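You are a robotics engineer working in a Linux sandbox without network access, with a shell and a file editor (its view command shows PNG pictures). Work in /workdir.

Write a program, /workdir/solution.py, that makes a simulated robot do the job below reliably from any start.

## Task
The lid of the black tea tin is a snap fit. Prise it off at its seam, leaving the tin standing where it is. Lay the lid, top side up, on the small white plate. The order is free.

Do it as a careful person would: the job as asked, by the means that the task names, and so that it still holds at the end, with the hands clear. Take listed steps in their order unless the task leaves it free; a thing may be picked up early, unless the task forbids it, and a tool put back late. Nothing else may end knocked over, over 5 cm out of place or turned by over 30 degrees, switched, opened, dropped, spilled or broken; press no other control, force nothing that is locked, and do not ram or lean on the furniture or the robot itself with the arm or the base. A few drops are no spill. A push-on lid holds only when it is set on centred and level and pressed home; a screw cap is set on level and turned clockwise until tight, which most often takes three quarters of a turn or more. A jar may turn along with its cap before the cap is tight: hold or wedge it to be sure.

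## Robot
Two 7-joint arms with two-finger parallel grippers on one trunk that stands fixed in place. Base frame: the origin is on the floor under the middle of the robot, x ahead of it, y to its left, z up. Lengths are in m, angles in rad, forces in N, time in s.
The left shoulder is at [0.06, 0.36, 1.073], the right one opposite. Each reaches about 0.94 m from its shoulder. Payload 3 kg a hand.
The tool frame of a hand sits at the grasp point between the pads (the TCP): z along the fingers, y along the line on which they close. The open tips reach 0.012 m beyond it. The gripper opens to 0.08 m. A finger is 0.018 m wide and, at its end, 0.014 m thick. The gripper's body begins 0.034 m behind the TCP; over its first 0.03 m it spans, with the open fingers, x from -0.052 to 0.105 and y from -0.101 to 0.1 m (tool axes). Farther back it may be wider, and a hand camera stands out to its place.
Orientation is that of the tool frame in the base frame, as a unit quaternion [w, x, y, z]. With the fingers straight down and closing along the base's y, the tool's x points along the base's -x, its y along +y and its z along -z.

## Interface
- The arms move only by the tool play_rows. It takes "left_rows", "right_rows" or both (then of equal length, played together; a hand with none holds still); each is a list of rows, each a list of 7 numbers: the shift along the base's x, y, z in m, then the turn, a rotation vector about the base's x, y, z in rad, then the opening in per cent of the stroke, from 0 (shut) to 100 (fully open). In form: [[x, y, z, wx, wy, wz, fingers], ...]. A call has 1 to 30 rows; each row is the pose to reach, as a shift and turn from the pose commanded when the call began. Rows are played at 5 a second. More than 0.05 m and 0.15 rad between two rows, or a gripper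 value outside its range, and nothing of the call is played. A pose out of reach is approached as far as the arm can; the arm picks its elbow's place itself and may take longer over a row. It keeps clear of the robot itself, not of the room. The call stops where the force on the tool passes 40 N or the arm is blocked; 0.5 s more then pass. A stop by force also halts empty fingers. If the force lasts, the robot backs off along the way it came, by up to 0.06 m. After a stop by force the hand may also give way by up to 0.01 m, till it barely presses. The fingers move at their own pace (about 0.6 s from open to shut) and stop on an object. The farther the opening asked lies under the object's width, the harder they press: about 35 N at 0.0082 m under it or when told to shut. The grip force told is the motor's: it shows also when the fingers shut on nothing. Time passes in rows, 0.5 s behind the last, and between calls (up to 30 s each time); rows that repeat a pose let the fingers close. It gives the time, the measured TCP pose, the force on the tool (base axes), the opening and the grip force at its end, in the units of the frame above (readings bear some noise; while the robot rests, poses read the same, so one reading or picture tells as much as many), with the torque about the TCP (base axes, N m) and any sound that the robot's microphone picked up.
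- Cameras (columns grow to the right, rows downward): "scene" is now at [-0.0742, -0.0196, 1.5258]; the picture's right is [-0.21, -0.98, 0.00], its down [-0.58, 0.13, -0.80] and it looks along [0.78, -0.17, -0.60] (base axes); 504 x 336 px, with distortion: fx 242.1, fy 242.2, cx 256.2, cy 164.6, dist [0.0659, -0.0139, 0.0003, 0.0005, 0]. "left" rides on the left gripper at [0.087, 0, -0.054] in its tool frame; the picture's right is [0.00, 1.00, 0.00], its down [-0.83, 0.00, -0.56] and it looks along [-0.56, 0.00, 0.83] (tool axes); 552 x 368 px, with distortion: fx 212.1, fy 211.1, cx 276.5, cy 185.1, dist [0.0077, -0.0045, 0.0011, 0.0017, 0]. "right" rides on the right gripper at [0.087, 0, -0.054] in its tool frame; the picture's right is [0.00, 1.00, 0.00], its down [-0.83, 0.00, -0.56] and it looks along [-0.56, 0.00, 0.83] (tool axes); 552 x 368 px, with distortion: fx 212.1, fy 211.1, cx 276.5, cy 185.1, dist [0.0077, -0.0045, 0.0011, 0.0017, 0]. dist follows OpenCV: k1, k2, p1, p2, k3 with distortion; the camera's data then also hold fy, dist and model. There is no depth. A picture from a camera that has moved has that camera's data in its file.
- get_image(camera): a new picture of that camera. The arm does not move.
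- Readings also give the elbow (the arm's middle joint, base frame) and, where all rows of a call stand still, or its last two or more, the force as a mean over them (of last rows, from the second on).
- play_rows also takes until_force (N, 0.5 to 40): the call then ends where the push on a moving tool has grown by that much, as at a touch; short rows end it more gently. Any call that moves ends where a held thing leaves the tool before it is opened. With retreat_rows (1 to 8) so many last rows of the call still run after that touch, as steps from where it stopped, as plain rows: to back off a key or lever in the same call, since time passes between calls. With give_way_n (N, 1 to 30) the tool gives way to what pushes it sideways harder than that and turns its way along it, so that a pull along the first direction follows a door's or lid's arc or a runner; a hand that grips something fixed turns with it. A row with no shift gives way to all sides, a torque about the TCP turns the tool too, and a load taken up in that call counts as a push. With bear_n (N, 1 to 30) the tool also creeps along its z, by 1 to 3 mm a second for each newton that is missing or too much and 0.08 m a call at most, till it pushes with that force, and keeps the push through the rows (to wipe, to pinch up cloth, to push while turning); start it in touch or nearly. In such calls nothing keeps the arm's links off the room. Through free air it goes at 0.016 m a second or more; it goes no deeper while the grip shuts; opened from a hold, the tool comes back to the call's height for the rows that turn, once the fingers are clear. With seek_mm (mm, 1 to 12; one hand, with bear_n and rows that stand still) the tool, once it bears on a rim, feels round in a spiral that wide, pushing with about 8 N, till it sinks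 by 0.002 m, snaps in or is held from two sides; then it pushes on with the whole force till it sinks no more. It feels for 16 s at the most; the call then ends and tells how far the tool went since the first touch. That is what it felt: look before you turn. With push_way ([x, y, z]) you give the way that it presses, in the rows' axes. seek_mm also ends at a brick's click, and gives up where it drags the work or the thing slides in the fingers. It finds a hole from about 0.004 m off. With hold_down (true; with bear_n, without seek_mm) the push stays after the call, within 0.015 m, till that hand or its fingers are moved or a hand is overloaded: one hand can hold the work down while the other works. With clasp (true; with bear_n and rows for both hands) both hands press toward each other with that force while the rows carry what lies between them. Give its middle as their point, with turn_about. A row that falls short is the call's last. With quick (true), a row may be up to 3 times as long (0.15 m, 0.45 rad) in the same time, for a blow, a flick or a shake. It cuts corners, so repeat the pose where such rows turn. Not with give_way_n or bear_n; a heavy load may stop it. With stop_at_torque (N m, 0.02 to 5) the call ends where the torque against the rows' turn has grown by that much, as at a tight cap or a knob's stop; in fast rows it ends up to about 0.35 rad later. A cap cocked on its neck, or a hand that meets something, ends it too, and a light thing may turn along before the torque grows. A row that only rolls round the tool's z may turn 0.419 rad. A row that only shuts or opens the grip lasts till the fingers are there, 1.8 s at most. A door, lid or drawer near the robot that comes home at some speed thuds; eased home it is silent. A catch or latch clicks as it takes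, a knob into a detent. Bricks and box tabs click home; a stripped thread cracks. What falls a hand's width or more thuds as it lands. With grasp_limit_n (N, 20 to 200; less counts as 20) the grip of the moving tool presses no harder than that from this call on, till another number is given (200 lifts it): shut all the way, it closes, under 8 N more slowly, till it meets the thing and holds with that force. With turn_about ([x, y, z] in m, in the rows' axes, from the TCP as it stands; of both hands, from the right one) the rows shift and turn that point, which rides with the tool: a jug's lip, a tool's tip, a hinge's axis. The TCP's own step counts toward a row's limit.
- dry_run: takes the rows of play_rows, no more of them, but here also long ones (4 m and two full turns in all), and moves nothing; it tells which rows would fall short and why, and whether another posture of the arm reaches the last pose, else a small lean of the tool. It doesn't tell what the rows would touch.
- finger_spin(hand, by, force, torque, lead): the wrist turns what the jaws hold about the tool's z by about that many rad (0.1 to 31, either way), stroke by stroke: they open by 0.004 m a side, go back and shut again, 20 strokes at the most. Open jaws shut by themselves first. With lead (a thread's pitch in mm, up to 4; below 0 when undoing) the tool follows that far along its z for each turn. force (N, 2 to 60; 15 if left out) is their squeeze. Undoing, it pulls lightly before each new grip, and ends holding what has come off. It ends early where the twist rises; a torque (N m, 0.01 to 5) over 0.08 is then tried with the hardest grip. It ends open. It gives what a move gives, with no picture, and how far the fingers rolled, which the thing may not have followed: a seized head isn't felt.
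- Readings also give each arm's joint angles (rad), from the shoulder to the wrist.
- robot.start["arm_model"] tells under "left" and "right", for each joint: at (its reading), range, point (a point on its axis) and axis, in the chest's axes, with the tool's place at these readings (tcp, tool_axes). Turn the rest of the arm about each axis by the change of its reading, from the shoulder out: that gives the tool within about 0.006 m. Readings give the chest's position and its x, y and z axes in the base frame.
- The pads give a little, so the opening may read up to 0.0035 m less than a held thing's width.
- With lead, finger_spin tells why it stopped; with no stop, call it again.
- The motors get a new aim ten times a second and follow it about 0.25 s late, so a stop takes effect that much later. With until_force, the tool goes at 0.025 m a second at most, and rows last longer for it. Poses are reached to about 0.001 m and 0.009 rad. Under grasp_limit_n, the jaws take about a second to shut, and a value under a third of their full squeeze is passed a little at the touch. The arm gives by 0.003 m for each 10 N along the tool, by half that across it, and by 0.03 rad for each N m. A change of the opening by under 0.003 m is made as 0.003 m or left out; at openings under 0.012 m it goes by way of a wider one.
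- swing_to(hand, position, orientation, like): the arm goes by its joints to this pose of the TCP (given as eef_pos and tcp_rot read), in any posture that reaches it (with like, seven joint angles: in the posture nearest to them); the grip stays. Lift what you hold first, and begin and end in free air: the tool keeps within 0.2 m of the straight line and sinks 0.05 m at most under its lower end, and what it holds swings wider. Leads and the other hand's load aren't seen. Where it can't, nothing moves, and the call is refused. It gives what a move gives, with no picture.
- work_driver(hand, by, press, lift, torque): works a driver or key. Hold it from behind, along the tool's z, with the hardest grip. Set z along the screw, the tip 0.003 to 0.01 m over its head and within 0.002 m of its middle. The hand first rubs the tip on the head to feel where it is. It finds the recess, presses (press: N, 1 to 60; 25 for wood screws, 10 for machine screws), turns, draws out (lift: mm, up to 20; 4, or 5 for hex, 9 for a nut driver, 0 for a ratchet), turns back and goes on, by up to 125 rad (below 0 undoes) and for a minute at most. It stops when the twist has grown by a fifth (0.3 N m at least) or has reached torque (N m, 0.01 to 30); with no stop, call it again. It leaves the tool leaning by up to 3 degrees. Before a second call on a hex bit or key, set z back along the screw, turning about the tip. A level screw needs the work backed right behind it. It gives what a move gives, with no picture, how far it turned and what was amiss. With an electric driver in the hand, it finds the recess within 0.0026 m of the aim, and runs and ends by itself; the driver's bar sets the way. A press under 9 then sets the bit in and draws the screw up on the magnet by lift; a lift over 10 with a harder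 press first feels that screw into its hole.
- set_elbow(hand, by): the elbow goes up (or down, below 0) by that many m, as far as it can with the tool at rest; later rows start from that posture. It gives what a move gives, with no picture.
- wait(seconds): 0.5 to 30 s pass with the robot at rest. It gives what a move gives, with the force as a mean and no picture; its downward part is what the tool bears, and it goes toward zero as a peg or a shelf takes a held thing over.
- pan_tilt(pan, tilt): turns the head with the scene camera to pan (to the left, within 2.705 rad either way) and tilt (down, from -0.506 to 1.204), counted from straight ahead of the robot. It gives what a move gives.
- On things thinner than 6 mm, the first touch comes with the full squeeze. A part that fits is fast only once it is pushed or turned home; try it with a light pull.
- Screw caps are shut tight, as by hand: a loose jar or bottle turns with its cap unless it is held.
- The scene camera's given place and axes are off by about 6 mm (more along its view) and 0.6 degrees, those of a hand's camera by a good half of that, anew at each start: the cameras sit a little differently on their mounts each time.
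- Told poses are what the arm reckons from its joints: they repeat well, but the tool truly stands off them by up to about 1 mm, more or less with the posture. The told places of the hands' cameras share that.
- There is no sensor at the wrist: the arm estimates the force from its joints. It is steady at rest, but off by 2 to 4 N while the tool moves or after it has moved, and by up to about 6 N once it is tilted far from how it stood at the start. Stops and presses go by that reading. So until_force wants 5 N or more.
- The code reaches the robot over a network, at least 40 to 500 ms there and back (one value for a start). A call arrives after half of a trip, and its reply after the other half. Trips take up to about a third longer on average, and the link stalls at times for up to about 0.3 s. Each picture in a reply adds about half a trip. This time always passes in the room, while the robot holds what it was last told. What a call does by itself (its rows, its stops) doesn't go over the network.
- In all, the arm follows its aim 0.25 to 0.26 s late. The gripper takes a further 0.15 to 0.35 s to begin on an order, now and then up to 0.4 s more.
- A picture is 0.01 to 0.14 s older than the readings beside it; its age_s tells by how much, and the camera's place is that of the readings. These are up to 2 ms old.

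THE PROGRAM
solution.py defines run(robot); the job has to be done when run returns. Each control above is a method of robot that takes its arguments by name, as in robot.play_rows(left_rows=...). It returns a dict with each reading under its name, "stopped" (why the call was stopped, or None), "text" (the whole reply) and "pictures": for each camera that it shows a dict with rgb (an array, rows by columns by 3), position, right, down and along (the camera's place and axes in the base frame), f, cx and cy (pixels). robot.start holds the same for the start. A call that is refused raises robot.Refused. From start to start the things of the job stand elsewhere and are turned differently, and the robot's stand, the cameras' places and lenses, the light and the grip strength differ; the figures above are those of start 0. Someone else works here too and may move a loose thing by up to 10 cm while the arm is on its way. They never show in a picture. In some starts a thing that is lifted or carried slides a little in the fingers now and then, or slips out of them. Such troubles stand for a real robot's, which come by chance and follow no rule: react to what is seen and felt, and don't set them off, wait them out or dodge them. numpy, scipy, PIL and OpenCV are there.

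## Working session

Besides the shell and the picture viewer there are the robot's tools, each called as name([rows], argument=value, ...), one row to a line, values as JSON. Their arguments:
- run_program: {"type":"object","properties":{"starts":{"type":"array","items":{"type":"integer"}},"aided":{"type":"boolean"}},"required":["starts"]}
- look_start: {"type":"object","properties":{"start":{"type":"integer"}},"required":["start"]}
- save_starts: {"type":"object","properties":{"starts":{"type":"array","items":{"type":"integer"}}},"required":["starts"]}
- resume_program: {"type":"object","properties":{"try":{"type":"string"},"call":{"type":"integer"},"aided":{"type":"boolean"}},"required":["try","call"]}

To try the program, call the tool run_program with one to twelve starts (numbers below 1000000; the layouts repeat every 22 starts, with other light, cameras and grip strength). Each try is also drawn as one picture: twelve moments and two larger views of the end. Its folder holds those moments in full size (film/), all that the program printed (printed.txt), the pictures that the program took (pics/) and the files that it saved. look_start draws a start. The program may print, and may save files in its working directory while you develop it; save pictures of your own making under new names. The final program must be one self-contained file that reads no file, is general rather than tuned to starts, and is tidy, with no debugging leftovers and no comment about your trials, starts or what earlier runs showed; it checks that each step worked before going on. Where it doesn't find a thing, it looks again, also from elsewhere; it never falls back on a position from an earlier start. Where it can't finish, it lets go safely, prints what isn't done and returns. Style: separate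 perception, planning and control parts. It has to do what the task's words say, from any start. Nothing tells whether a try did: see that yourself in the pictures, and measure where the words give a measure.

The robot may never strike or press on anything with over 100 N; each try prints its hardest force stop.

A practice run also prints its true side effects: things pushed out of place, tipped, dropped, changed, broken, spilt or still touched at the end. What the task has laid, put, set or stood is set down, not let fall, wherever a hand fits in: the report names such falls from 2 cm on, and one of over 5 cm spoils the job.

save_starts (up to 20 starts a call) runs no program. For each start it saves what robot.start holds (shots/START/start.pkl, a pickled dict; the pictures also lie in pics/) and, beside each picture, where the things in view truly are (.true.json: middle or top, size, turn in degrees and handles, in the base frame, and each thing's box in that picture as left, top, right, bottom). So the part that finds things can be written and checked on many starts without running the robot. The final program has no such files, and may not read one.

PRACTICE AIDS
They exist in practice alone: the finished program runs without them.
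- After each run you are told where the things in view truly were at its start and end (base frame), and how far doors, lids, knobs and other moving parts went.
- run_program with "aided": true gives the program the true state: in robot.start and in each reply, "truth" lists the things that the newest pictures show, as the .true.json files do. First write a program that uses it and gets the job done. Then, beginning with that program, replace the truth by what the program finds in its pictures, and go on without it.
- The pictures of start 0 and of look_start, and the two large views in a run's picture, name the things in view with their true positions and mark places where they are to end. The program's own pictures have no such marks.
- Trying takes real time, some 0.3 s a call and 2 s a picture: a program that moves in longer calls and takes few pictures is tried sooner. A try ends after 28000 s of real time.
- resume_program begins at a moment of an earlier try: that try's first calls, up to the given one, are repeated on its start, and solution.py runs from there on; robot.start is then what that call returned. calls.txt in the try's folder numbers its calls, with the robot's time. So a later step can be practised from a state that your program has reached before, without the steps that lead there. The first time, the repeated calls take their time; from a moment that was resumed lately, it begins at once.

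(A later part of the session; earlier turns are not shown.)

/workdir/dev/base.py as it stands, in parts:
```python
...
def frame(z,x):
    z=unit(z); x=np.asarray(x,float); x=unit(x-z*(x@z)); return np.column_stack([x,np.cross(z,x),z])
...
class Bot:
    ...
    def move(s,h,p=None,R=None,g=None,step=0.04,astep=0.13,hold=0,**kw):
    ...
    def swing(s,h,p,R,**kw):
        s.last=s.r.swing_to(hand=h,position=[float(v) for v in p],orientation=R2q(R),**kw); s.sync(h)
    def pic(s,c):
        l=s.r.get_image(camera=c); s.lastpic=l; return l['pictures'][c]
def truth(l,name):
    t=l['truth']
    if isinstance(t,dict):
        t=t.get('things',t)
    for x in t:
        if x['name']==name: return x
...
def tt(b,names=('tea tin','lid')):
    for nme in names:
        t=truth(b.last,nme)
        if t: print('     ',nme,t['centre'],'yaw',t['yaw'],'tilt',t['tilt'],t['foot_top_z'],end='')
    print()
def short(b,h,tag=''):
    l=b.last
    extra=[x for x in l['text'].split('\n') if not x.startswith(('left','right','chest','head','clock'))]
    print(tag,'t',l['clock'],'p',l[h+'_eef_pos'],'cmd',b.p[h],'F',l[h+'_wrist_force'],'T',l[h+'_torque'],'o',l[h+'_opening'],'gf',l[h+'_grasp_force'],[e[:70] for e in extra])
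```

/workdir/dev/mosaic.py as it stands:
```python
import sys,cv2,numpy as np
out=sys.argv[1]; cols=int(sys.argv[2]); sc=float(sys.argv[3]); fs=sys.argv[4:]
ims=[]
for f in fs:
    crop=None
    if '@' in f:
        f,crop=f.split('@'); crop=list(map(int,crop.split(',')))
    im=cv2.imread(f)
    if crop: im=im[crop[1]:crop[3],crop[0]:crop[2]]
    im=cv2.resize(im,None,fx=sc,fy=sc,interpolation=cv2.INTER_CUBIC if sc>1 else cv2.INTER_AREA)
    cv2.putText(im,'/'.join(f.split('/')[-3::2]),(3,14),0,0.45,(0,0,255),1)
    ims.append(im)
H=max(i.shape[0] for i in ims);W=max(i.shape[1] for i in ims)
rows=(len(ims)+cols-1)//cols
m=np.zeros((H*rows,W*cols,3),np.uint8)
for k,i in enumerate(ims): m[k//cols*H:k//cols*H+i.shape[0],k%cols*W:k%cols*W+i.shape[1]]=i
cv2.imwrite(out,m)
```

run_program(starts=[4], aided=true)

```text
start 4: the program ran to its end; ended at 45 s after 38 calls; force stops 0; side effects: tea tin is still touched; picture: runs/006_start4/film.png
truly, at the start (base frame, m): tea tin middle [0.644, -0.127, 0.946], turned 33.0 degrees; lid middle [0.644, -0.127, 0.997], turned 33.0 degrees; side plate middle [0.823, 0.273, 0.9], turned 82.0 degrees; gas range oven dial middle [0.555, 0.447, 0.803], turned to 0.0 degrees (shut 0.0, open 260.0); table spoon middle [0.802, -0.192, 0.895], turned -90.0 degrees
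truly, at the end (base frame, m): tea tin middle [0.645, -0.126, 0.947], turned 33.0 degrees; lid middle [0.645, -0.126, 0.997], turned 33.0 degrees; side plate middle [0.823, 0.273, 0.9], turned 82.0 degrees; table spoon middle [0.802, -0.192, 0.895], turned -90.0 degrees; pot cabinet drawer middle [0.762, -0.118, 0.762], slid to 0.0 (shut 0.0, open 0.39)
truly, parts that move: gas range oven dial turns from 0 (shut) to 260 (open) degrees: 0 at the start, 0 to 0 on the way, 0 at the end; pot cabinet drawer slides from 0 (shut) to 390 (open) mm: 0 at the start, 0 to 0 on the way, 0 at the end
26, 0.997] yaw 33.0 tilt 0 [0.988, 1.006]
up t 32.9 p [0.5971, -0.1693, 0.9905] cmd [ 0.5969 -0.1691  0.9899] F [-1.4, -1.3, 0.9] T [0.19, 0.01, -0.18] o 0.0 gf 17.1 []
[-0.7, -1.1, -1.0]      tea tin [0.645, -0.126, 0.947] yaw 33.0 tilt 0 [0.89, 1.003]      lid [0.645, -0.126, 0.997] yaw 33.0 tilt 0 [0.988, 1.006]
up t 34.1 p [0.5972, -0.1695, 0.992] cmd [ 0.5969 -0.1691  0.9919] F [-1.0, -1.4, 0.0] T [0.22, -0.1, -0.23] o 0.0 gf 17.0 []
[-0.6, -1.3, -1.1]      tea tin [0.645, -0.126, 0.947] yaw 33.0 tilt 0 [0.89, 1.003]      lid [0.645, -0.126, 0.997] yaw 33.0 tilt 0 [0.988, 1.006]
up t 35.2 p [0.5973, -0.1695, 0.9941] cmd [ 0.5969 -0.1691  0.9939] F [-1.5, -1.5, -0.3] T [0.26, -0.16, -0.32] o 0.0 gf 17.4 []
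[-0.4, -1.5, -0.9]      tea tin [0.645, -0.126, 0.947] yaw 33.0 tilt 0 [0.89, 1.003]      lid [0.645, -0.126, 0.997] yaw 33.0 tilt 0 [0.988, 1.006]
up t 36.4 p [0.5973, -0.1694, 0.9962] cmd [ 0.5969 -0.1691  0.9959] F [-1.2, -1.2, 0.7] T [0.3, -0.11, -0.24] o 0.0 gf 17.4 []
[-0.5, -1.2, -1.0]      tea tin [0.645, -0.126, 0.947] yaw 33.0 tilt 0 [0.89, 1.003]      lid [0.645, -0.126, 0.997] yaw 33.0 tilt 0 [0.988, 1.006]
up t 38.3 p [0.5972, -0.1697, 0.9981] cmd [ 0.5969 -0.1691  0.9979] F [-1.2, -1.7, -0.3] T [0.32, -0.24, -0.17] o 0.0 gf 16.7 []
[-0.5, -2.0, -1.1]      tea tin [0.645, -0.126, 0.947] yaw 33.0 tilt 0 [0.89, 1.003]      lid [0.645, -0.126, 0.997] yaw 33.0 tilt 0 [0.988, 1.006]
up t 39.5 p [0.5973, -0.1695, 1.0] cmd [ 0.5969 -0.1691  0.9999] F [-0.4, -1.8, -0.2] T [0.49, -0.18, -0.1] o 0.0 gf 16.7 []
[-0.6, -1.2, -1.1]      tea tin [0.645, -0.126, 0.947] yaw 33.0 tilt 0 [0.89, 1.003]      lid [0.645, -0.126, 0.997] yaw 33.0 tilt 0 [0.988, 1.006]
up t 40.6 p [0.5974, -0.1694, 1.002] cmd [ 0.5969 -0.1691  1.0019] F [-0.7, -1.6, 0.7] T [0.42, -0.15, -0.16] o 0.0 gf 16.8 []
[-0.6, -1.0, -1.1]      tea tin [0.645, -0.126, 0.947] yaw 33.0 tilt 0 [0.89, 1.003]      lid [0.645, -0.126, 0.997] yaw 33.0 tilt 0 [0.988, 1.006]
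up t 41.8 p [0.5972, -0.1695, 1.0041] cmd [ 0.5969 -0.1691  1.0039] F [-1.8, -2.2, 1.3] T [0.36, -0.16, -0.18] o 0.0 gf 17.4 []
[-0.7, -1.2, -1.1]      tea tin [0.645, -0.126, 0.947] yaw 33.0 tilt 0 [0.89, 1.003]      lid [0.645, -0.126, 0.997] yaw 33.0 tilt 0 [0.988, 1.006]
 t 43.9 p [0.5721, -0.1865, 1.0042] cmd [ 0.5717 -0.1854  1.0039] F [-0.2, -2.9, 0.2] T [0.35, -0.04, -0.08] o 0.0 gf 17.0 []
      tea tin [0.645, -0.126, 0.947] yaw 33.0 tilt 0 [0.89, 1.003]      lid [0.645, -0.126, 0.997] yaw 33.0 tilt 0 [0.988, 1.006]
```

```bash
cd /workdir; head -22 runs/006_start4/printed.txt | cut -c1-220; P=runs/006_start4/pics; ls $P | grep png | tr '\n' ' ';  python3 dev/mosaic.py pics/a.png 3 1 $(ls $P/*.png | tail -n +4 | head -9)
```

```text
 t 4.0 p [0.5821, -0.0312, 1.0491] cmd [ 0.5821 -0.0312  1.0491] F [1.0, -1.4, -1.4] T [-0.07, -0.21, 0.18] o 0.0802 gf 0.1 []
 t 5.4 p [0.5972, -0.0551, 0.9591] cmd [ 0.5973 -0.0551  0.9589] F [0.7, -2.2, -1.3] T [-0.08, -0.1, 0.18] o 0.0802 gf 0.2 []
 t 9.3 p [0.6323, -0.1107, 0.9352] cmd [ 0.6331 -0.1102  0.935 ] F [-0.3, -1.3, -0.3] T [0.1, -0.02, 0.09] o 0.0802 gf 0.0 []
      tea tin [0.644, -0.127, 0.946] yaw 33.0 tilt 0 [0.89, 1.003]      lid [0.644, -0.127, 0.997] yaw 33.0 tilt 0 [0.988, 1.006]
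 t 11.5 p [0.6323, -0.1105, 0.9354] cmd [ 0.6331 -0.1102  0.935 ] F [-0.6, -1.1, -0.2] T [0.08, 0.0, 0.1] o 0.0733 gf 27.2 []
      tea tin [0.643, -0.127, 0.947] yaw 33.0 tilt 0 [0.89, 1.003]      lid [0.643, -0.127, 0.997] yaw 33.0 tilt 0 [0.988, 1.006]
 t 16.2 p [0.5568, -0.1951, 1.0519] cmd [ 0.5568 -0.1951  1.0519] F [-1.6, -1.1, 1.9] T [0.09, 0.22, 0.01] o 0.0802 gf 0.1 []
 t 18.2 p [0.5909, -0.1739, 0.9719] cmd [ 0.5907 -0.1735  0.972 ] F [-1.3, -2.1, 1.4] T [0.17, -0.1, -0.23] o 0.0 gf 17.2 []
touch t 20.9 p [0.5969, -0.1691, 0.9719] cmd [ 0.5969 -0.1691  0.9719] F [-1.7, -2.1, 1.2] T [0.08, -0.04, -0.06] o 0.0 gf 17.5 ['stopped in row 6 (right hand): the force on the tool changed by as muc']
      tea tin [0.645, -0.126, 0.947] yaw 32.0 tilt 0 [0.89, 1.003]      lid [0.645, -0.126, 0.997] yaw 32.0 tilt 0 [0.988, 1.006]
dist 0.06243068712436214
up t 22.0 p [0.5969, -0.1701, 0.9738] cmd [ 0.5969 -0.1691  0.9739] F [-0.8, -2.2, 1.7] T [0.12, -0.03, 0.01] o 0.0 gf 17.4 []
[-0.2, -2.3, -1.2]      tea tin [0.645, -0.126, 0.947] yaw 33.0 tilt 0 [0.89, 1.003]      lid [0.645, -0.126, 0.997] yaw 33.0 tilt 0 [0.988, 1.006]
up t 23.2 p [0.597, -0.1702, 0.9764] cmd [ 0.5969 -0.1691  0.9759] F [-0.5, -1.6, 0.8] T [0.23, -0.15, -0.09] o 0.0 gf 17.0 []
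[-0.7, -1.5, -0.7]      tea tin [0.645, -0.126, 0.947] yaw 33.0 tilt 0 [0.89, 1.003]      lid [0.645, -0.126, 0.997] yaw 33.0 tilt 0 [0.988, 1.006]
up t 24.4 p [0.5969, -0.1702, 0.9785] cmd [ 0.5969 -0.1691  0.9779] F [-1.2, -1.9, 0.3] T [0.25, -0.21, -0.18] o 0.0 gf 16.8 []
[-0.7, -1.1, -0.9]      tea tin [0.645, -0.126, 0.947] yaw 33.0 tilt 0 [0.89, 1.003]      lid [0.645, -0.126, 0.997] yaw 33.0 tilt 0 [0.988, 1.006]
up t 25.6 p [0.5972, -0.1703, 0.98] cmd [ 0.5969 -0.1691  0.9799] F [-0.8, -1.9, 0.2] T [0.18, -0.21, -0.27] o 0.0 gf 17.4 []
[-0.5, -1.5, -1.0]      tea tin [0.645, -0.126, 0.947] yaw 33.0 tilt 0 [0.89, 1.003]      lid [0.645, -0.126, 0.997] yaw 33.0 tilt 0 [0.988, 1.006]
up t 27.4 p [0.5972, -0.1701, 0.982] cmd [ 0.5969 -0.1691  0.9819] F [-1.2, -2.1, 0.4] T [0.23, -0.16, -0.1] o 0.0 gf 17.3 []
[0.0, -2.4, -1.0]      tea tin [0.645, -0.126, 0.947] yaw 33.0 tilt 0 [0.89, 1.003]      lid [0.645, -0.126, 0.997] yaw 33.0 tilt 0 [0.988, 1.006]
up t 28.6 p [0.597, -0.1689, 0.9837] cmd [ 0.5969 -0.1691  0.9839] F [-1.0, -2.6, 0.0] T [0.24, -0.23, -0.02] o 0.0 gf 17.1 []
000_left.png 000_right.png 000_scene.png 004_left.png 008_left.png 012_right.png 013_left.png 020_right.png 021_left.png 027_right.png 028_left.png 034_right.png 035_left.png 041_right.png 042_left.png 044_right.png 045_left.png 
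```

View /workdir/pics/a.png

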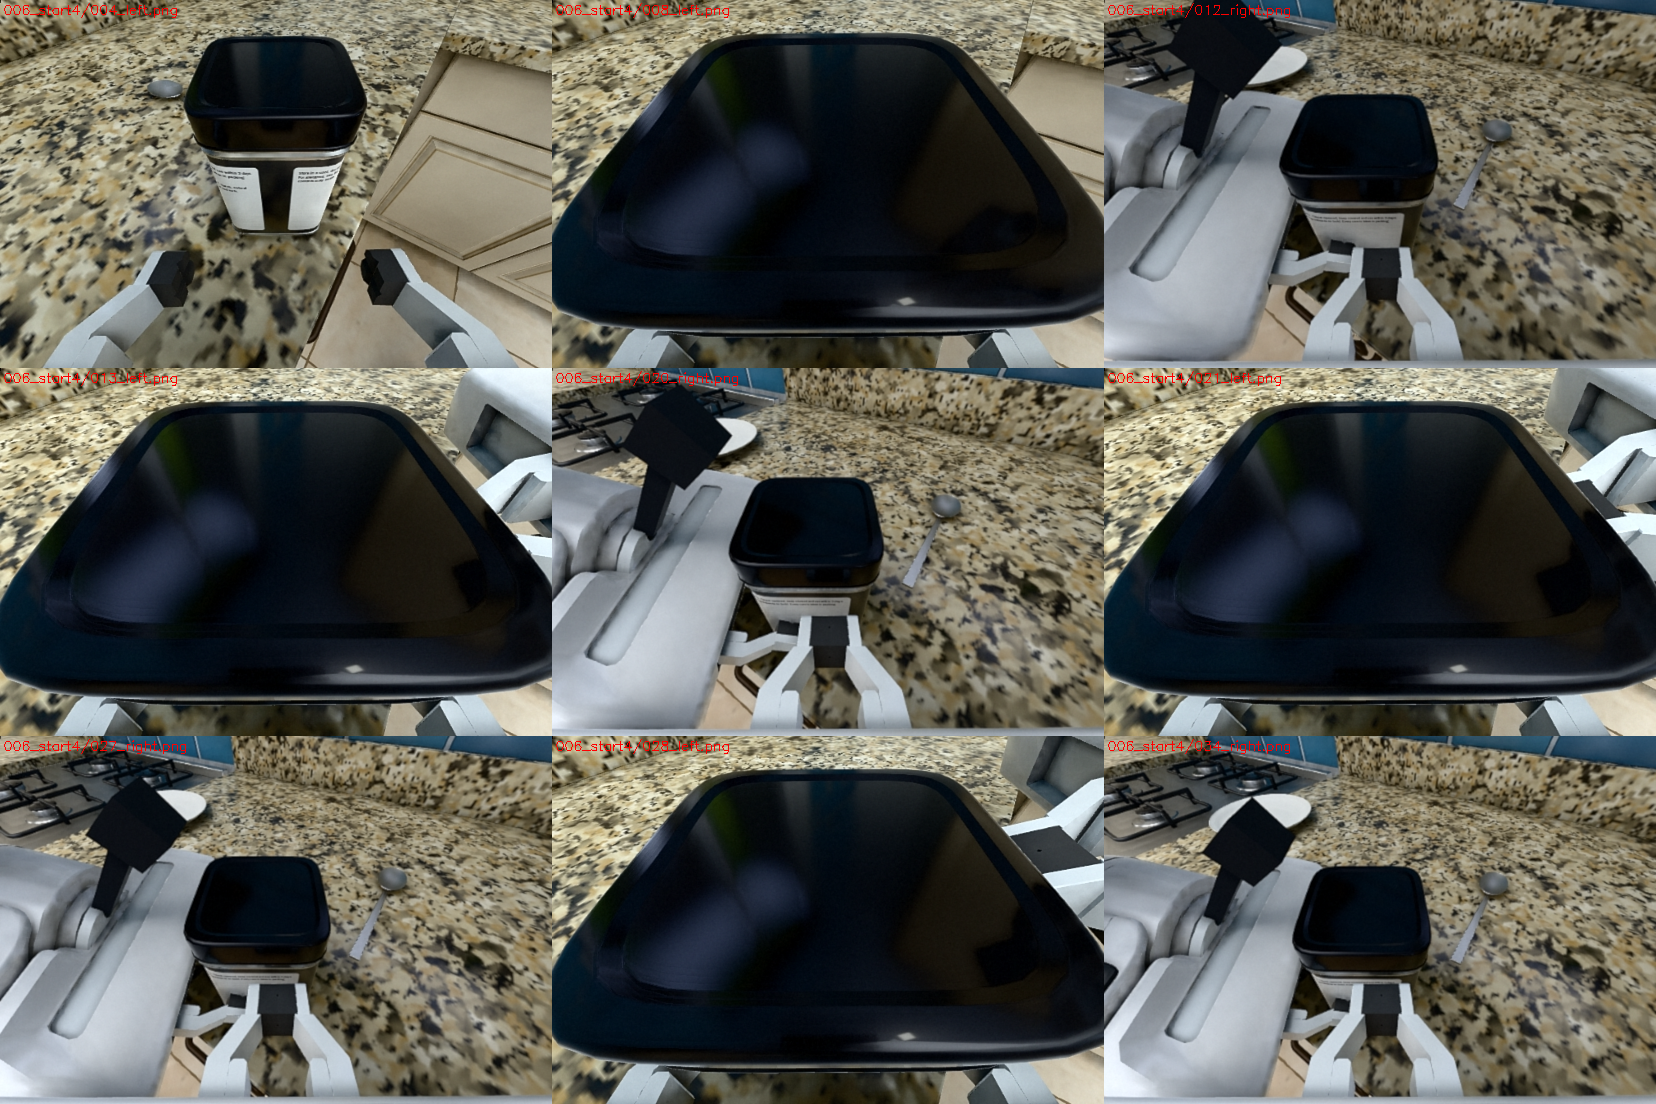

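```bash
cd /workdir; head -10 runs/006_start4/calls.txt; cat > dev/e4.py <<'EOF'
def run(robot):
    b=Bot(robot); b.g['left']=0
    t=truth(robot.start,'lid'); c=np.array(t['centre']); yaw=np.radians(t['yaw'])
    a=(yaw+np.pi/4)%(np.pi/2)-np.pi/4
    n=np.array([np.cos(a),np.sin(a),0]); m=np.cross(up,n)
    base=np.array([c[0],c[1],0.89])
    h='right'
    th=np.radians(35)
    zr=n*np.cos(th)-up*np.sin(th)
    RR=frame(zr,up)
    pr=base+up*0.085-n*0.07-m*0.015
    b.swing(h,pr-n*0.04+up*0.08,RR); short(b,h)
    b.move(h,pr,RR,g=0,hold=3); short(b,h)
    b.move(h,pr+n*0.04,step=0.002,until_force=6); short(b,h,'touch'); tt(b)
    print('dist',(base-np.array(b.last[h+'_eef_pos']))@n); b.pic(h)
    for k in range(16):
        b.move(h,b.p[h]+up*0.002,step=0.002,hold=1); short(b,h,'up'); print(b.last['left_wrist_force'],end=''); tt(b)
        if k%4==3: b.pic(h)
    b.move(h,b.p[h]-n*0.03,step=0.01); short(b,h); tt(b); b.pic(h); b.pic('left')
EOF
cat dev/base.py dev/e4.py > solution.py
```

```text
1 4.0 s swing_to
2 5.4 s play_rows
3 5.6 s get_image
4 9.3 s play_rows
5 11.5 s play_rows
6 11.7 s get_image
7 16.2 s swing_to
8 18.2 s play_rows
9 18.4 s get_image
10 18.8 s get_image
```

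resume_program(try="006_start4", call=6, aided=true)

```text
start 4: the program ran to its end; ended at 44 s after 27 calls; force stops 0; side effects: tea tin is still touched; picture: runs/007_start4/film.png
truly, at the start (base frame, m): tea tin middle [0.644, -0.127, 0.946], turned 33.0 degrees; lid middle [0.644, -0.127, 0.997], turned 33.0 degrees; side plate middle [0.823, 0.273, 0.9], turned 82.0 degrees; gas range oven dial middle [0.555, 0.447, 0.803], turned to 0.0 degrees (shut 0.0, open 260.0); table spoon middle [0.802, -0.192, 0.895], turned -90.0 degrees
truly, at the end (base frame, m): tea tin middle [0.645, -0.125, 0.947], turned 33.0 degrees; lid middle [0.648, -0.123, 1.005], turned 34.0 degrees; side plate middle [0.823, 0.273, 0.9], turned 82.0 degrees; table spoon middle [0.802, -0.192, 0.895], turned -90.0 degrees; pot cabinet drawer middle [0.762, -0.118, 0.762], slid to 0.0 (shut 0.0, open 0.39)
truly, parts that move: gas range oven dial turns from 0 (shut) to 260 (open) degrees: 0 at the start, 0 to 0 on the way, 0 at the end; pot cabinet drawer slides from 0 (shut) to 390 (open) mm: 0 at the start, 0 to 0 on the way, 0 at the end
 yaw 33.0 tilt 1 [0.989, 1.009]
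up t 32.5 p [0.6104, -0.1662, 0.991] cmd [ 0.6102 -0.1666  0.9923] F [-3.8, -2.5, -7.3] T [0.33, 0.06, -0.01] o 0.0 gf 17.3 []
[2.0, 0.7, 2.0]      tea tin [0.647, -0.125, 0.949] yaw 34.0 tilt 2 [0.891, 1.007]      lid [0.647, -0.123, 1.0] yaw 34.0 tilt 2 [0.989, 1.011]
up t 33.6 p [0.6104, -0.166, 0.995] cmd [ 0.6102 -0.1666  0.9943] F [-2.9, -2.6, -0.2] T [0.31, -0.16, -0.11] o 0.0 gf 17.0 ['heard: pop']
[-1.2, 0.1, -1.3]      tea tin [0.645, -0.125, 0.947] yaw 33.0 tilt 0 [0.89, 1.004]      lid [0.646, -0.124, 1.002] yaw 33.0 tilt 7 [0.987, 1.017]
up t 34.8 p [0.6103, -0.1661, 0.9966] cmd [ 0.6102 -0.1666  0.9963] F [-2.5, -2.0, 0.0] T [0.3, -0.19, -0.23] o 0.0 gf 16.9 []
[-1.5, 0.0, -2.2]      tea tin [0.645, -0.125, 0.947] yaw 33.0 tilt 0 [0.89, 1.004]      lid [0.646, -0.124, 1.003] yaw 33.0 tilt 8 [0.987, 1.019]
up t 35.9 p [0.6104, -0.166, 0.9988] cmd [ 0.6102 -0.1666  0.9983] F [-2.1, -1.8, -0.7] T [0.32, -0.13, -0.26] o 0.0 gf 17.4 []
[-1.8, -0.1, -2.5]      tea tin [0.645, -0.125, 0.947] yaw 33.0 tilt 0 [0.89, 1.004]      lid [0.646, -0.124, 1.003] yaw 33.0 tilt 10 [0.987, 1.019]
up t 37.5 p [0.6103, -0.1661, 1.0004] cmd [ 0.6102 -0.1666  1.0003] F [-2.4, -2.1, 0.3] T [0.3, -0.06, -0.2] o 0.0 gf 17.0 []
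[-1.7, -0.1, -2.6]      tea tin [0.645, -0.125, 0.947] yaw 33.0 tilt 0 [0.89, 1.004]      lid [0.647, -0.124, 1.004] yaw 33.0 tilt 11 [0.987, 1.021]
up t 38.7 p [0.6104, -0.1661, 1.0026] cmd [ 0.6102 -0.1666  1.0023] F [-2.1, -1.7, 1.6] T [0.1, -0.04, -0.24] o 0.0 gf 17.0 []
[-1.7, -0.1, -2.6]      tea tin [0.646, -0.125, 0.947] yaw 33.0 tilt 0 [0.89, 1.004]      lid [0.647, -0.123, 1.005] yaw 33.0 tilt 13 [0.987, 1.023]
up t 39.8 p [0.6104, -0.1661, 1.0044] cmd [ 0.6102 -0.1666  1.0043] F [-0.6, -2.2, 0.7] T [0.14, -0.04, -0.12] o 0.0 gf 17.4 []
[-1.8, -0.1, -2.5]      tea tin [0.646, -0.125, 0.947] yaw 33.0 tilt 0 [0.89, 1.004]      lid [0.647, -0.123, 1.005] yaw 33.0 tilt 14 [0.987, 1.024]
up t 41.0 p [0.6103, -0.166, 1.0063] cmd [ 0.6102 -0.1666  1.0063] F [-1.3, -1.9, 0.2] T [0.21, -0.13, -0.07] o 0.0 gf 17.0 []
[-1.6, -0.1, -2.5]      tea tin [0.646, -0.125, 0.947] yaw 33.0 tilt 0 [0.89, 1.004]      lid [0.648, -0.123, 1.006] yaw 33.0 tilt 15 [0.987, 1.026]
 t 42.7 p [0.5849, -0.1834, 1.0068] cmd [ 0.585  -0.1829  1.0063] F [-1.1, 0.0, 0.1] T [0.18, -0.04, -0.12] o 0.0 gf 16.7 []
      tea tin [0.645, -0.125, 0.947] yaw 33.0 tilt 0 [0.89, 1.004]      lid [0.648, -0.123, 1.005] yaw 34.0 tilt 13 [0.987, 1.023]
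```

```bash
cd /workdir; head -24 runs/007_start4/printed.txt | cut -c1-200; P=runs/007_start4/pics; ls $P | grep png | tr '\n' ' ';  python3 dev/mosaic.py pics/a.png 3 1 $(ls $P/*.png | tail -6)
```

```text
 t 15.6 p [0.5584, -0.1995, 1.0553] cmd [ 0.5584 -0.1995  1.0553] F [-0.3, -1.5, 1.7] T [0.2, 0.11, 0.03] o 0.0802 gf 0.1 []
 t 17.5 p [0.5932, -0.1781, 0.9744] cmd [ 0.5925 -0.1777  0.975 ] F [-1.4, -1.5, 0.7] T [0.32, -0.05, -0.12] o 0.0 gf 17.5 []
touch t 20.9 p [0.6102, -0.1666, 0.9743] cmd [ 0.6102 -0.1666  0.9743] F [-1.8, -1.6, 0.9] T [0.1, -0.06, -0.06] o 0.0 gf 16.7 ['stopped in row 13 (right hand): the force on the tool changed by as mu'
      tea tin [0.645, -0.126, 0.947] yaw 33.0 tilt 0 [0.89, 1.003]      lid [0.646, -0.125, 0.997] yaw 33.0 tilt 0 [0.988, 1.006]
dist 0.04907610041520502
up t 22.4 p [0.6104, -0.1667, 0.9765] cmd [ 0.6102 -0.1666  0.9763] F [-1.6, -1.6, 0.1] T [0.21, -0.11, -0.1] o 0.0 gf 16.6 []
[-1.5, -1.6, -1.2]      tea tin [0.645, -0.125, 0.947] yaw 33.0 tilt 0 [0.89, 1.003]      lid [0.646, -0.125, 0.997] yaw 33.0 tilt 0 [0.988, 1.006]
up t 23.6 p [0.6103, -0.1669, 0.9783] cmd [ 0.6102 -0.1666  0.9783] F [-0.4, -1.7, -0.4] T [0.27, -0.08, -0.14] o 0.0 gf 16.9 []
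[-1.1, -2.0, -1.3]      tea tin [0.645, -0.125, 0.947] yaw 33.0 tilt 0 [0.89, 1.003]      lid [0.646, -0.125, 0.997] yaw 33.0 tilt 0 [0.988, 1.006]
up t 24.7 p [0.6104, -0.1667, 0.9804] cmd [ 0.6102 -0.1666  0.9803] F [-0.7, -1.8, 0.6] T [0.3, 0.02, -0.14] o 0.0 gf 17.4 []
[-1.5, -1.4, -1.3]      tea tin [0.645, -0.125, 0.947] yaw 33.0 tilt 0 [0.89, 1.003]      lid [0.646, -0.125, 0.997] yaw 33.0 tilt 0 [0.988, 1.006]
up t 25.9 p [0.6105, -0.1669, 0.9824] cmd [ 0.6102 -0.1666  0.9823] F [-1.0, -1.1, 0.8] T [0.25, -0.04, -0.14] o 0.0 gf 17.2 []
[-1.1, -1.7, -1.3]      tea tin [0.645, -0.125, 0.947] yaw 33.0 tilt 0 [0.89, 1.003]      lid [0.646, -0.125, 0.997] yaw 33.0 tilt 0 [0.988, 1.006]
up t 27.4 p [0.6104, -0.1669, 0.9845] cmd [ 0.6102 -0.1666  0.9843] F [-0.6, -1.3, 0.6] T [0.27, -0.1, -0.03] o 0.0 gf 17.4 []
[-1.1, -1.6, -1.3]      tea tin [0.645, -0.125, 0.947] yaw 33.0 tilt 0 [0.89, 1.003]      lid [0.646, -0.125, 0.997] yaw 33.0 tilt 0 [0.988, 1.006]
up t 28.6 p [0.6103, -0.1666, 0.9863] cmd [ 0.6102 -0.1666  0.9863] F [-1.2, -2.2, -1.5] T [0.3, -0.16, 0.01] o 0.0 gf 17.1 []
[-0.6, -1.3, -0.9]      tea tin [0.646, -0.125, 0.947] yaw 33.0 tilt 0 [0.89, 1.003]      lid [0.646, -0.125, 0.997] yaw 33.0 tilt 0 [0.988, 1.007]
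up t 29.7 p [0.6101, -0.1669, 0.9875] cmd [ 0.6102 -0.1666  0.9883] F [-2.4, -2.2, -3.8] T [0.3, -0.07, -0.08] o 0.0 gf 17.4 []
[1.6, -1.2, 0.0]      tea tin [0.646, -0.125, 0.947] yaw 33.0 tilt 1 [0.89, 1.004]      lid [0.646, -0.125, 0.998] yaw 33.0 tilt 1 [0.988, 1.007]
up t 30.9 p [0.6102, -0.167, 0.9892] cmd [ 0.6102 -0.1666  0.9903] F [-2.3, -2.5, -6.0] T [0.26, 0.0, 0.07] o 0.0 gf 17.5 []
[1.5, -0.7, 0.8]      tea tin [0.646, -0.125, 0.948] yaw 33.0 tilt 1 [0.891, 1.005]      lid [0.647, -0.124, 0.999] yaw 33.0 tilt 1 [0.989, 1.009]
up t 32.5 p [0.6104, -0.1662, 0.991] cmd [ 0.6102 -0.1666  0.9923] F [-3.8, -2.5, -7.3] T [0.33, 0.06, -0.01] o 0.0 gf 17.3 []
[2.0, 0.7, 2.0]      tea tin [0.647, -0.125, 0.949] yaw 34.0 tilt 2 [0.891, 1.007]      lid [0.647, -0.123, 1.0] yaw 34.0 tilt 2 [0.989, 1.011]
up t 33.6 p [0.6104, -0.166, 0.995] cmd [ 0.6102 -0.1666  0.9943] F [-2.9, -2.6, -0.2] T [0.31, -0.16, -0.11] o 0.0 gf 17.0 ['heard: pop']
009_left.png 014_right.png 020_right.png 026_right.png 032_right.png 038_right.png 040_right.png 041_left.png 
```

View /workdir/pics/a.png

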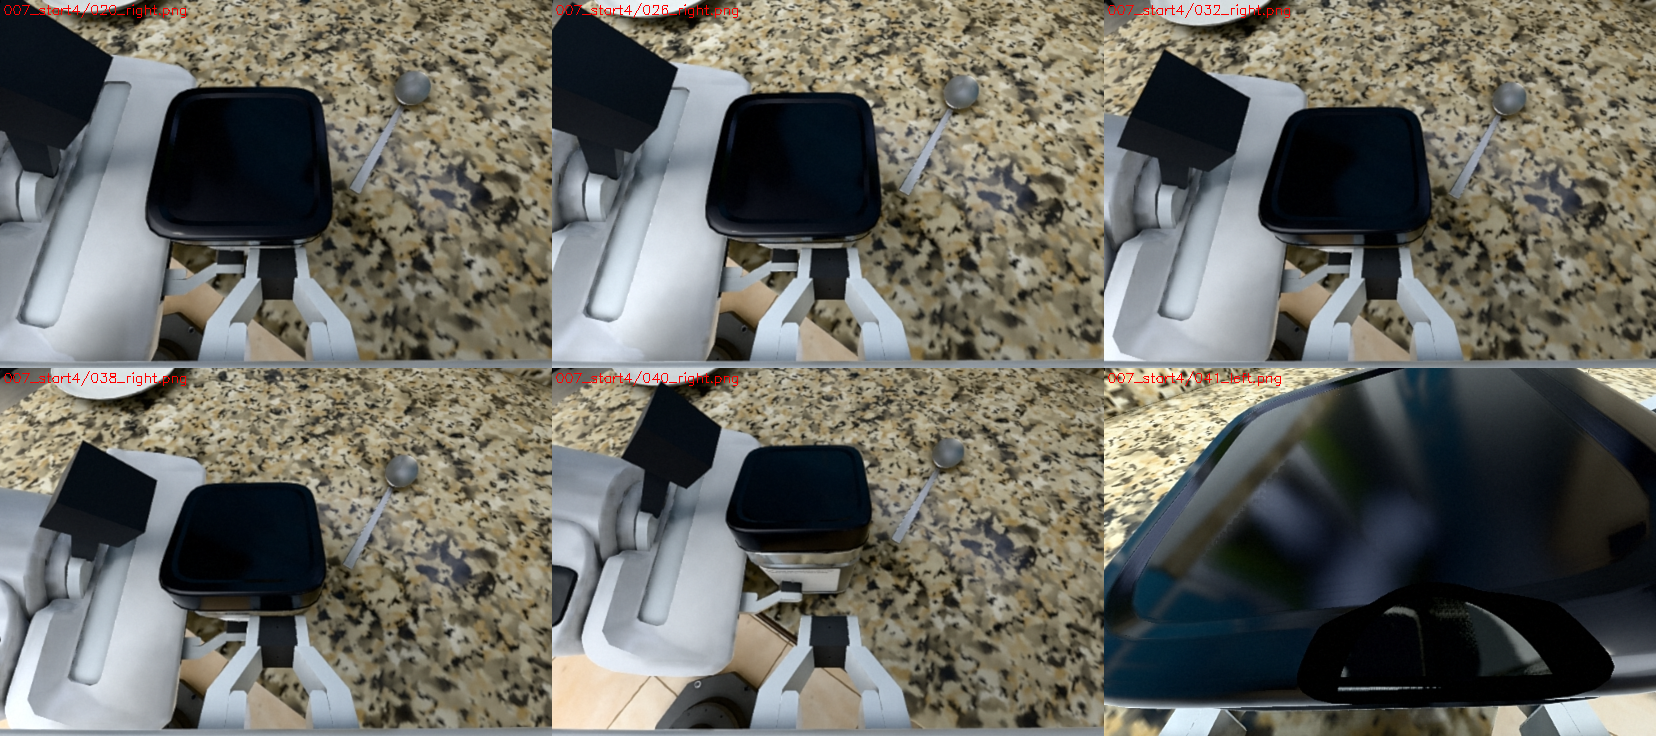

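```bash
cd /workdir; cat > dev/e5.py <<'EOF'
def run(robot):
    b=Bot(robot)
    t=truth(robot.start,'lid'); c=np.array(t['centre']); yaw=np.radians(t['yaw'])
    a=(yaw+np.pi/4)%(np.pi/2)-np.pi/4
    h='right'
    n=np.array([np.cos(a),np.sin(a),0]); m=np.cross(up,n)
    R=frame(-up,-n)
    b.move('left',b.p['left']+[-0.05,0.15,0])
    b.move(h,c+up*0.06,R,hold=2); 
    b.move(h,c+up*0.025,R,hold=2); short(b,h)
    for k in range(16):
        b.move(h,b.p[h]-up*0.0015,R,hold=2); short(b,h); tt(b)
        if abs(b.last[h+'_wrist_force'][2])>28: break
    b.pic(h)
    for k in range(12):
        b.move(h,b.p[h]+up*0.002,R,hold=2); short(b,h,'up'); tt(b)
        if truth(b.last,'tea tin')['centre'][2]>0.950: break
EOF
cat dev/base.py dev/e5.py > solution.py
```

```text
(no output)
```

run_program(starts=[4], aided=true)

```text
start 4: the program ran to its end; ended at 44 s after 32 calls; force stops 0; side effects: none; picture: runs/008_start4/film.png
truly, at the start (base frame, m): tea tin middle [0.644, -0.127, 0.946], turned 33.0 degrees; lid middle [0.644, -0.127, 0.997], turned 33.0 degrees; side plate middle [0.823, 0.273, 0.9], turned 82.0 degrees; gas range oven dial middle [0.555, 0.447, 0.803], turned to 0.0 degrees (shut 0.0, open 260.0); table spoon middle [0.802, -0.192, 0.895], turned -90.0 degrees
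truly, at the end (base frame, m): tea tin middle [0.644, -0.127, 0.946], turned 33.0 degrees; lid middle [0.644, -0.127, 0.997], turned 33.0 degrees; side plate middle [0.823, 0.273, 0.9], turned 82.0 degrees; table spoon middle [0.802, -0.192, 0.895], turned -90.0 degrees; pot cabinet drawer middle [0.762, -0.118, 0.762], slid to 0.0 (shut 0.0, open 0.39); gas range oven dial middle [0.555, 0.447, 0.803], turned to 0.0 degrees (shut 0.0, open 260.0); gas range front right knob middle [0.555, 0.602, 0.803], turned to 0.0 degrees (shut 0.0, open 160.0)
truly, parts that move: gas range oven dial turns from 0 (shut) to 260 (open) degrees: 0 at the start, 0 to 0 on the way, 0 at the end; gas range front right knob turns from 0 (shut) to 160 (open) degrees: 0 at the start, 0 to 0 on the way, 0 at the end; pot cabinet drawer slides from 0 (shut) to 390 (open) mm: 0 at the start, 0 to 0 on the way, 0 at the end
-2.9, -2.9, 18.3] T [-0.8, -0.55, -0.06] o 0.0802 gf 0.3 []
      tea tin [0.645, -0.128, 0.947] yaw 33.0 tilt 1 [0.89, 1.004]      lid [0.645, -0.128, 0.998] yaw 33.0 tilt 1 [0.988, 1.008]
up t 32.9 p [0.645, -0.1275, 1.0143] cmd [ 0.644 -0.127  1.006] F [-2.4, -1.4, 14.8] T [-0.58, -0.44, -0.01] o 0.0802 gf 0.1 []
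      tea tin [0.645, -0.128, 0.947] yaw 33.0 tilt 1 [0.89, 1.004]      lid [0.645, -0.128, 0.998] yaw 33.0 tilt 1 [0.988, 1.007]
up t 34.2 p [0.645, -0.1271, 1.0145] cmd [ 0.644 -0.127  1.008] F [-2.6, -1.5, 11.6] T [-0.5, -0.42, -0.05] o 0.0802 gf 0.4 []
      tea tin [0.645, -0.127, 0.947] yaw 33.0 tilt 1 [0.89, 1.004]      lid [0.645, -0.128, 0.998] yaw 33.0 tilt 1 [0.988, 1.007]
up t 35.6 p [0.6449, -0.1272, 1.0147] cmd [ 0.644 -0.127  1.01 ] F [-1.6, -0.5, 9.4] T [-0.41, -0.38, -0.02] o 0.0802 gf 0.1 []
      tea tin [0.645, -0.127, 0.947] yaw 33.0 tilt 1 [0.89, 1.004]      lid [0.645, -0.128, 0.998] yaw 33.0 tilt 1 [0.988, 1.007]
up t 36.9 p [0.6443, -0.1265, 1.0151] cmd [ 0.644 -0.127  1.012] F [-1.1, 0.5, 6.1] T [-0.19, -0.28, 0.03] o 0.0802 gf 0.1 []
      tea tin [0.644, -0.127, 0.947] yaw 33.0 tilt 0 [0.89, 1.003]      lid [0.645, -0.128, 0.997] yaw 33.0 tilt 0 [0.988, 1.007]
up t 38.3 p [0.6438, -0.1264, 1.0155] cmd [ 0.644 -0.127  1.014] F [-0.1, 0.5, 3.1] T [-0.14, -0.17, 0.07] o 0.0802 gf 0.1 []
      tea tin [0.644, -0.127, 0.947] yaw 33.0 tilt 0 [0.89, 1.003]      lid [0.644, -0.127, 0.997] yaw 33.0 tilt 0 [0.988, 1.006]
up t 39.6 p [0.6438, -0.1265, 1.0157] cmd [ 0.644 -0.127  1.016] F [-1.1, -0.3, 1.1] T [-0.07, -0.15, 0.02] o 0.0802 gf 0.0 []
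      tea tin [0.644, -0.127, 0.946] yaw 33.0 tilt 0 [0.89, 1.003]      lid [0.644, -0.127, 0.997] yaw 33.0 tilt 0 [0.988, 1.006]
up t 41.0 p [0.6438, -0.1266, 1.0183] cmd [ 0.644 -0.127  1.018] F [-1.2, 0.3, 1.0] T [-0.05, -0.15, 0.03] o 0.0802 gf 0.1 []
      tea tin [0.644, -0.127, 0.946] yaw 33.0 tilt 0 [0.89, 1.003]      lid [0.644, -0.127, 0.997] yaw 33.0 tilt 0 [0.988, 1.006]
up t 42.4 p [0.6439, -0.1264, 1.0205] cmd [ 0.644 -0.127  1.02 ] F [-1.6, 0.2, 0.4] T [-0.08, -0.19, 0.03] o 0.0802 gf 0.0 []
      tea tin [0.644, -0.127, 0.946] yaw 33.0 tilt 0 [0.89, 1.003]      lid [0.644, -0.127, 0.997] yaw 33.0 tilt 0 [0.988, 1.006]
up t 43.8 p [0.6438, -0.1267, 1.0217] cmd [ 0.644 -0.127  1.022] F [-1.7, 0.3, 0.3] T [-0.14, -0.25, 0.02] o 0.0802 gf 0.0 []
      tea tin [0.644, -0.127, 0.946] yaw 33.0 tilt 0 [0.89, 1.003]      lid [0.644, -0.127, 0.997] yaw 33.0 tilt 0 [0.988, 1.006]
```

```bash
cd /workdir; cat > dev/pr.sh <<'EOF'
#!/bin/bash
d=$(ls -d /workdir/runs/*/ | sort | tail -${1:-1})
for x in $d; do echo == $x; cut -c1-${2:-210} $x/printed.txt; done
EOF
chmod +x dev/pr.sh; dev/pr.sh | paste - - | sed 's/cmd \[[^]]*\]//' | cut -c1-260 | sed 's/ \+/ /g'
```

```text
== /workdir/runs/008_start4/	 t 5.2 p [0.6435, -0.1266, 1.0222] F [-1.0, 0.6, 1.2] T [0.0, -0.23, 0.03] o 0.0802 gf 0.1 []
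 t 6.6 p [0.6435, -0.1266, 1.0202] F [-0.7, 0.2, 1.4] T [0.06, -0.25, 0.06] o 0.0802 gf 0.1 []	 tea tin [0.644, -0.127, 0.946] yaw 33.0 tilt 0 [0.89, 1.003] lid [0.644, -0.127, 0.997] yaw 33.0 tilt 0 [0.988, 1.006]
 t 8.0 p [0.6435, -0.1267, 1.0192] F [-1.3, -0.3, 1.2] T [0.09, -0.27, 0.11] o 0.0802 gf 0.1 []	 tea tin [0.644, -0.127, 0.946] yaw 33.0 tilt 0 [0.89, 1.003] lid [0.644, -0.127, 0.997] yaw 33.0 tilt 0 [0.988, 1.006]
 t 9.3 p [0.6435, -0.1268, 1.0179] F [-1.0, -0.6, 1.2] T [0.15, -0.21, 0.12] o 0.0802 gf 0.0 []	 tea tin [0.644, -0.127, 0.946] yaw 33.0 tilt 0 [0.89, 1.003] lid [0.644, -0.127, 0.997] yaw 33.0 tilt 0 [0.988, 1.006]
 t 10.7 p [0.6436, -0.1268, 1.0168] F [-0.9, -0.9, 1.0] T [0.14, -0.22, 0.12] o 0.0802 gf 0.1 []	 tea tin [0.644, -0.127, 0.946] yaw 33.0 tilt 0 [0.89, 1.003] lid [0.644, -0.127, 0.997] yaw 33.0 tilt 0 [0.988, 1.006]
 t 12.0 p [0.6438, -0.1266, 1.0157] F [-1.5, -1.3, 4.3] T [0.16, -0.14, 0.12] o 0.0802 gf 0.0 []	 tea tin [0.644, -0.127, 0.946] yaw 33.0 tilt 0 [0.89, 1.003] lid [0.644, -0.127, 0.997] yaw 33.0 tilt 0 [0.988, 1.006]
 t 13.4 p [0.6438, -0.1266, 1.0157] F [-1.7, -1.4, 5.2] T [0.16, -0.14, 0.13] o 0.0802 gf 0.0 []	 tea tin [0.644, -0.127, 0.946] yaw 33.0 tilt 0 [0.89, 1.003] lid [0.644, -0.127, 0.997] yaw 33.0 tilt 0 [0.988, 1.006]
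 t 14.8 p [0.6438, -0.1266, 1.0156] F [-2.6, -1.8, 8.7] T [0.17, -0.11, 0.13] o 0.0802 gf 0.0 []	 tea tin [0.644, -0.127, 0.946] yaw 33.0 tilt 0 [0.89, 1.003] lid [0.644, -0.127, 0.997] yaw 33.0 tilt 0 [0.988, 1.006]
 t 16.2 p [0.6438, -0.1266, 1.0156] F [-3.1, -2.1, 10.5] T [0.16, -0.1, 0.13] o 0.0802 gf 0.1 []	 tea tin [0.644, -0.127, 0.946] yaw 33.0 tilt 0 [0.89, 1.003] lid [0.644, -0.127, 0.997] yaw 33.0 tilt 0 [0.988, 1.006]
 t 17.6 p [0.6438, -0.1266, 1.0156] F [-4.1, -2.6, 13.9] T [0.16, -0.1, 0.14] o 0.0802 gf 0.2 []	 tea tin [0.644, -0.127, 0.946] yaw 33.0 tilt 0 [0.89, 1.003] lid [0.644, -0.127, 0.997] yaw 33.0 tilt 0 [0.988, 1.006]
 t 18.9 p [0.6438, -0.1266, 1.0155] F [-4.6, -2.8, 15.8] T [0.17, -0.08, 0.14] o 0.0802 gf 0.0 []	 tea tin [0.644, -0.127, 0.946] yaw 33.0 tilt 0 [0.89, 1.003] lid [0.644, -0.127, 0.997] yaw 33.0 tilt 0 [0.988, 1.006]
 t 20.3 p [0.6442, -0.1264, 1.0147] F [-5.1, -1.2, 17.2] T [-0.5, -0.36, -0.04] o 0.0802 gf 0.4 []	 tea tin [0.644, -0.127, 0.947] yaw 33.0 tilt 0 [0.89, 1.003] lid [0.644, -0.127, 0.997] yaw 33.0 tilt 0 [0.988, 1.006]
 t 21.6 p [0.6446, -0.1267, 1.0146] F [-5.6, -2.0, 18.5] T [-0.54, -0.38, -0.08] o 0.0802 gf 0.5 []	 tea tin [0.644, -0.127, 0.947] yaw 33.0 tilt 0 [0.89, 1.004] lid [0.645, -0.128, 0.997] yaw 33.0 tilt 0 [0.988, 1.007]
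 t 23.0 p [0.6444, -0.1265, 1.0143] F [-4.9, -1.5, 21.6] T [-0.67, -0.46, -0.06] o 0.0802 gf 0.2 []	 tea tin [0.644, -0.127, 0.947] yaw 33.0 tilt 0 [0.89, 1.003] lid [0.644, -0.127, 0.997] yaw 33.0 tilt 0 [0.988, 1.007]
 t 24.3 p [0.6445, -0.1266, 1.0142] F [-5.2, -1.8, 23.3] T [-0.75, -0.48, -0.07] o 0.0802 gf 0.2 []	 tea tin [0.644, -0.127, 0.947] yaw 33.0 tilt 0 [0.89, 1.003] lid [0.645, -0.128, 0.997] yaw 33.0 tilt 0 [0.988, 1.007]
 t 25.7 p [0.6447, -0.1268, 1.014] F [-5.5, -2.2, 25.0] T [-0.81, -0.51, -0.08] o 0.0802 gf 0.2 []	 tea tin [0.645, -0.127, 0.947] yaw 33.0 tilt 1 [0.89, 1.004] lid [0.645, -0.128, 0.998] yaw 33.0 tilt 1 [0.988, 1.007]
 t 27.1 p [0.6452, -0.1271, 1.0138] F [-6.2, -2.7, 28.3] T [-0.9, -0.54, -0.11] o 0.0802 gf 0.2 []	 tea tin [0.645, -0.128, 0.947] yaw 33.0 tilt 1 [0.89, 1.004] lid [0.645, -0.128, 0.998] yaw 33.0 tilt 1 [0.988, 1.007]
up t 28.8 p [0.645, -0.1275, 1.014] F [-4.0, -2.0, 25.0] T [-0.88, -0.58, -0.07] o 0.0802 gf 0.4 []	 tea tin [0.645, -0.128, 0.947] yaw 33.0 tilt 1 [0.89, 1.004] lid [0.645, -0.128, 0.998] yaw 33.0 tilt 1 [0.988, 1.007]
up t 30.1 p [0.6455, -0.1274, 1.014] F [-4.5, -3.3, 21.8] T [-0.83, -0.53, -0.09] o 0.0802 gf 0.4 []	 tea tin [0.645, -0.128, 0.947] yaw 33.0 tilt 1 [0.89, 1.004] lid [0.646, -0.128, 0.998] yaw 33.0 tilt 1 [0.988, 1.008]
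up t 31.5 p [0.6451, -0.1275, 1.014] F [-2.9, -2.9, 18.3] T [-0.8, -0.55, -0.06] o 0.0802 gf 0.3 []	 tea tin [0.645, -0.128, 0.947] yaw 33.0 tilt 1 [0.89, 1.004] lid [0.645, -0.128, 0.998] yaw 33.0 tilt 1 [0.988, 1.008]
up t 32.9 p [0.645, -0.1275, 1.0143] F [-2.4, -1.4, 14.8] T [-0.58, -0.44, -0.01] o 0.0802 gf 0.1 []	 tea tin [0.645, -0.128, 0.947] yaw 33.0 tilt 1 [0.89, 1.004] lid [0.645, -0.128, 0.998] yaw 33.0 tilt 1 [0.988, 1.007]
up t 34.2 p [0.645, -0.1271, 1.0145] F [-2.6, -1.5, 11.6] T [-0.5, -0.42, -0.05] o 0.0802 gf 0.4 []	 tea tin [0.645, -0.127, 0.947] yaw 33.0 tilt 1 [0.89, 1.004] lid [0.645, -0.128, 0.998] yaw 33.0 tilt 1 [0.988, 1.007]
up t 35.6 p [0.6449, -0.1272, 1.0147] F [-1.6, -0.5, 9.4] T [-0.41, -0.38, -0.02] o 0.0802 gf 0.1 []	 tea tin [0.645, -0.127, 0.947] yaw 33.0 tilt 1 [0.89, 1.004] lid [0.645, -0.128, 0.998] yaw 33.0 tilt 1 [0.988, 1.007]
up t 36.9 p [0.6443, -0.1265, 1.0151] F [-1.1, 0.5, 6.1] T [-0.19, -0.28, 0.03] o 0.0802 gf 0.1 []	 tea tin [0.644, -0.127, 0.947] yaw 33.0 tilt 0 [0.89, 1.003] lid [0.645, -0.128, 0.997] yaw 33.0 tilt 0 [0.988, 1.007]
up t 38.3 p [0.6438, -0.1264, 1.0155] F [-0.1, 0.5, 3.1] T [-0.14, -0.17, 0.07] o 0.0802 gf 0.1 []	 tea tin [0.644, -0.127, 0.947] yaw 33.0 tilt 0 [0.89, 1.003] lid [0.644, -0.127, 0.997] yaw 33.0 tilt 0 [0.988, 1.006]
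up t 39.6 p [0.6438, -0.1265, 1.0157] F [-1.1, -0.3, 1.1] T [-0.07, -0.15, 0.02] o 0.0802 gf 0.0 []	 tea tin [0.644, -0.127, 0.946] yaw 33.0 tilt 0 [0.89, 1.003] lid [0.644, -0.127, 0.997] yaw 33.0 tilt 0 [0.988, 1.006]
up t 41.0 p [0.6438, -0.1266, 1.0183] F [-1.2, 0.3, 1.0] T [-0.05, -0.15, 0.03] o 0.0802 gf 0.1 []	 tea tin [0.644, -0.127, 0.946] yaw 33.0 tilt 0 [0.89, 1.003] lid [0.644, -0.127, 0.997] yaw 33.0 tilt 0 [0.988, 1.006]
up t 42.4 p [0.6439, -0.1264, 1.0205] F [-1.6, 0.2, 0.4] T [-0.08, -0.19, 0.03] o 0.0802 gf 0.0 []	 tea tin [0.644, -0.127, 0.946] yaw 33.0 tilt 0 [0.89, 1.003] lid [0.644, -0.127, 0.997] yaw 33.0 tilt 0 [0.988, 1.006]
up t 43.8 p [0.6438, -0.1267, 1.0217] F [-1.7, 0.3, 0.3] T [-0.14, -0.25, 0.02] o 0.0802 gf 0.0 []	 tea tin [0.644, -0.127, 0.946] yaw 33.0 tilt 0 [0.89, 1.003] lid [0.644, -0.127, 0.997] yaw 33.0 tilt 0 [0.988, 1.006]
```

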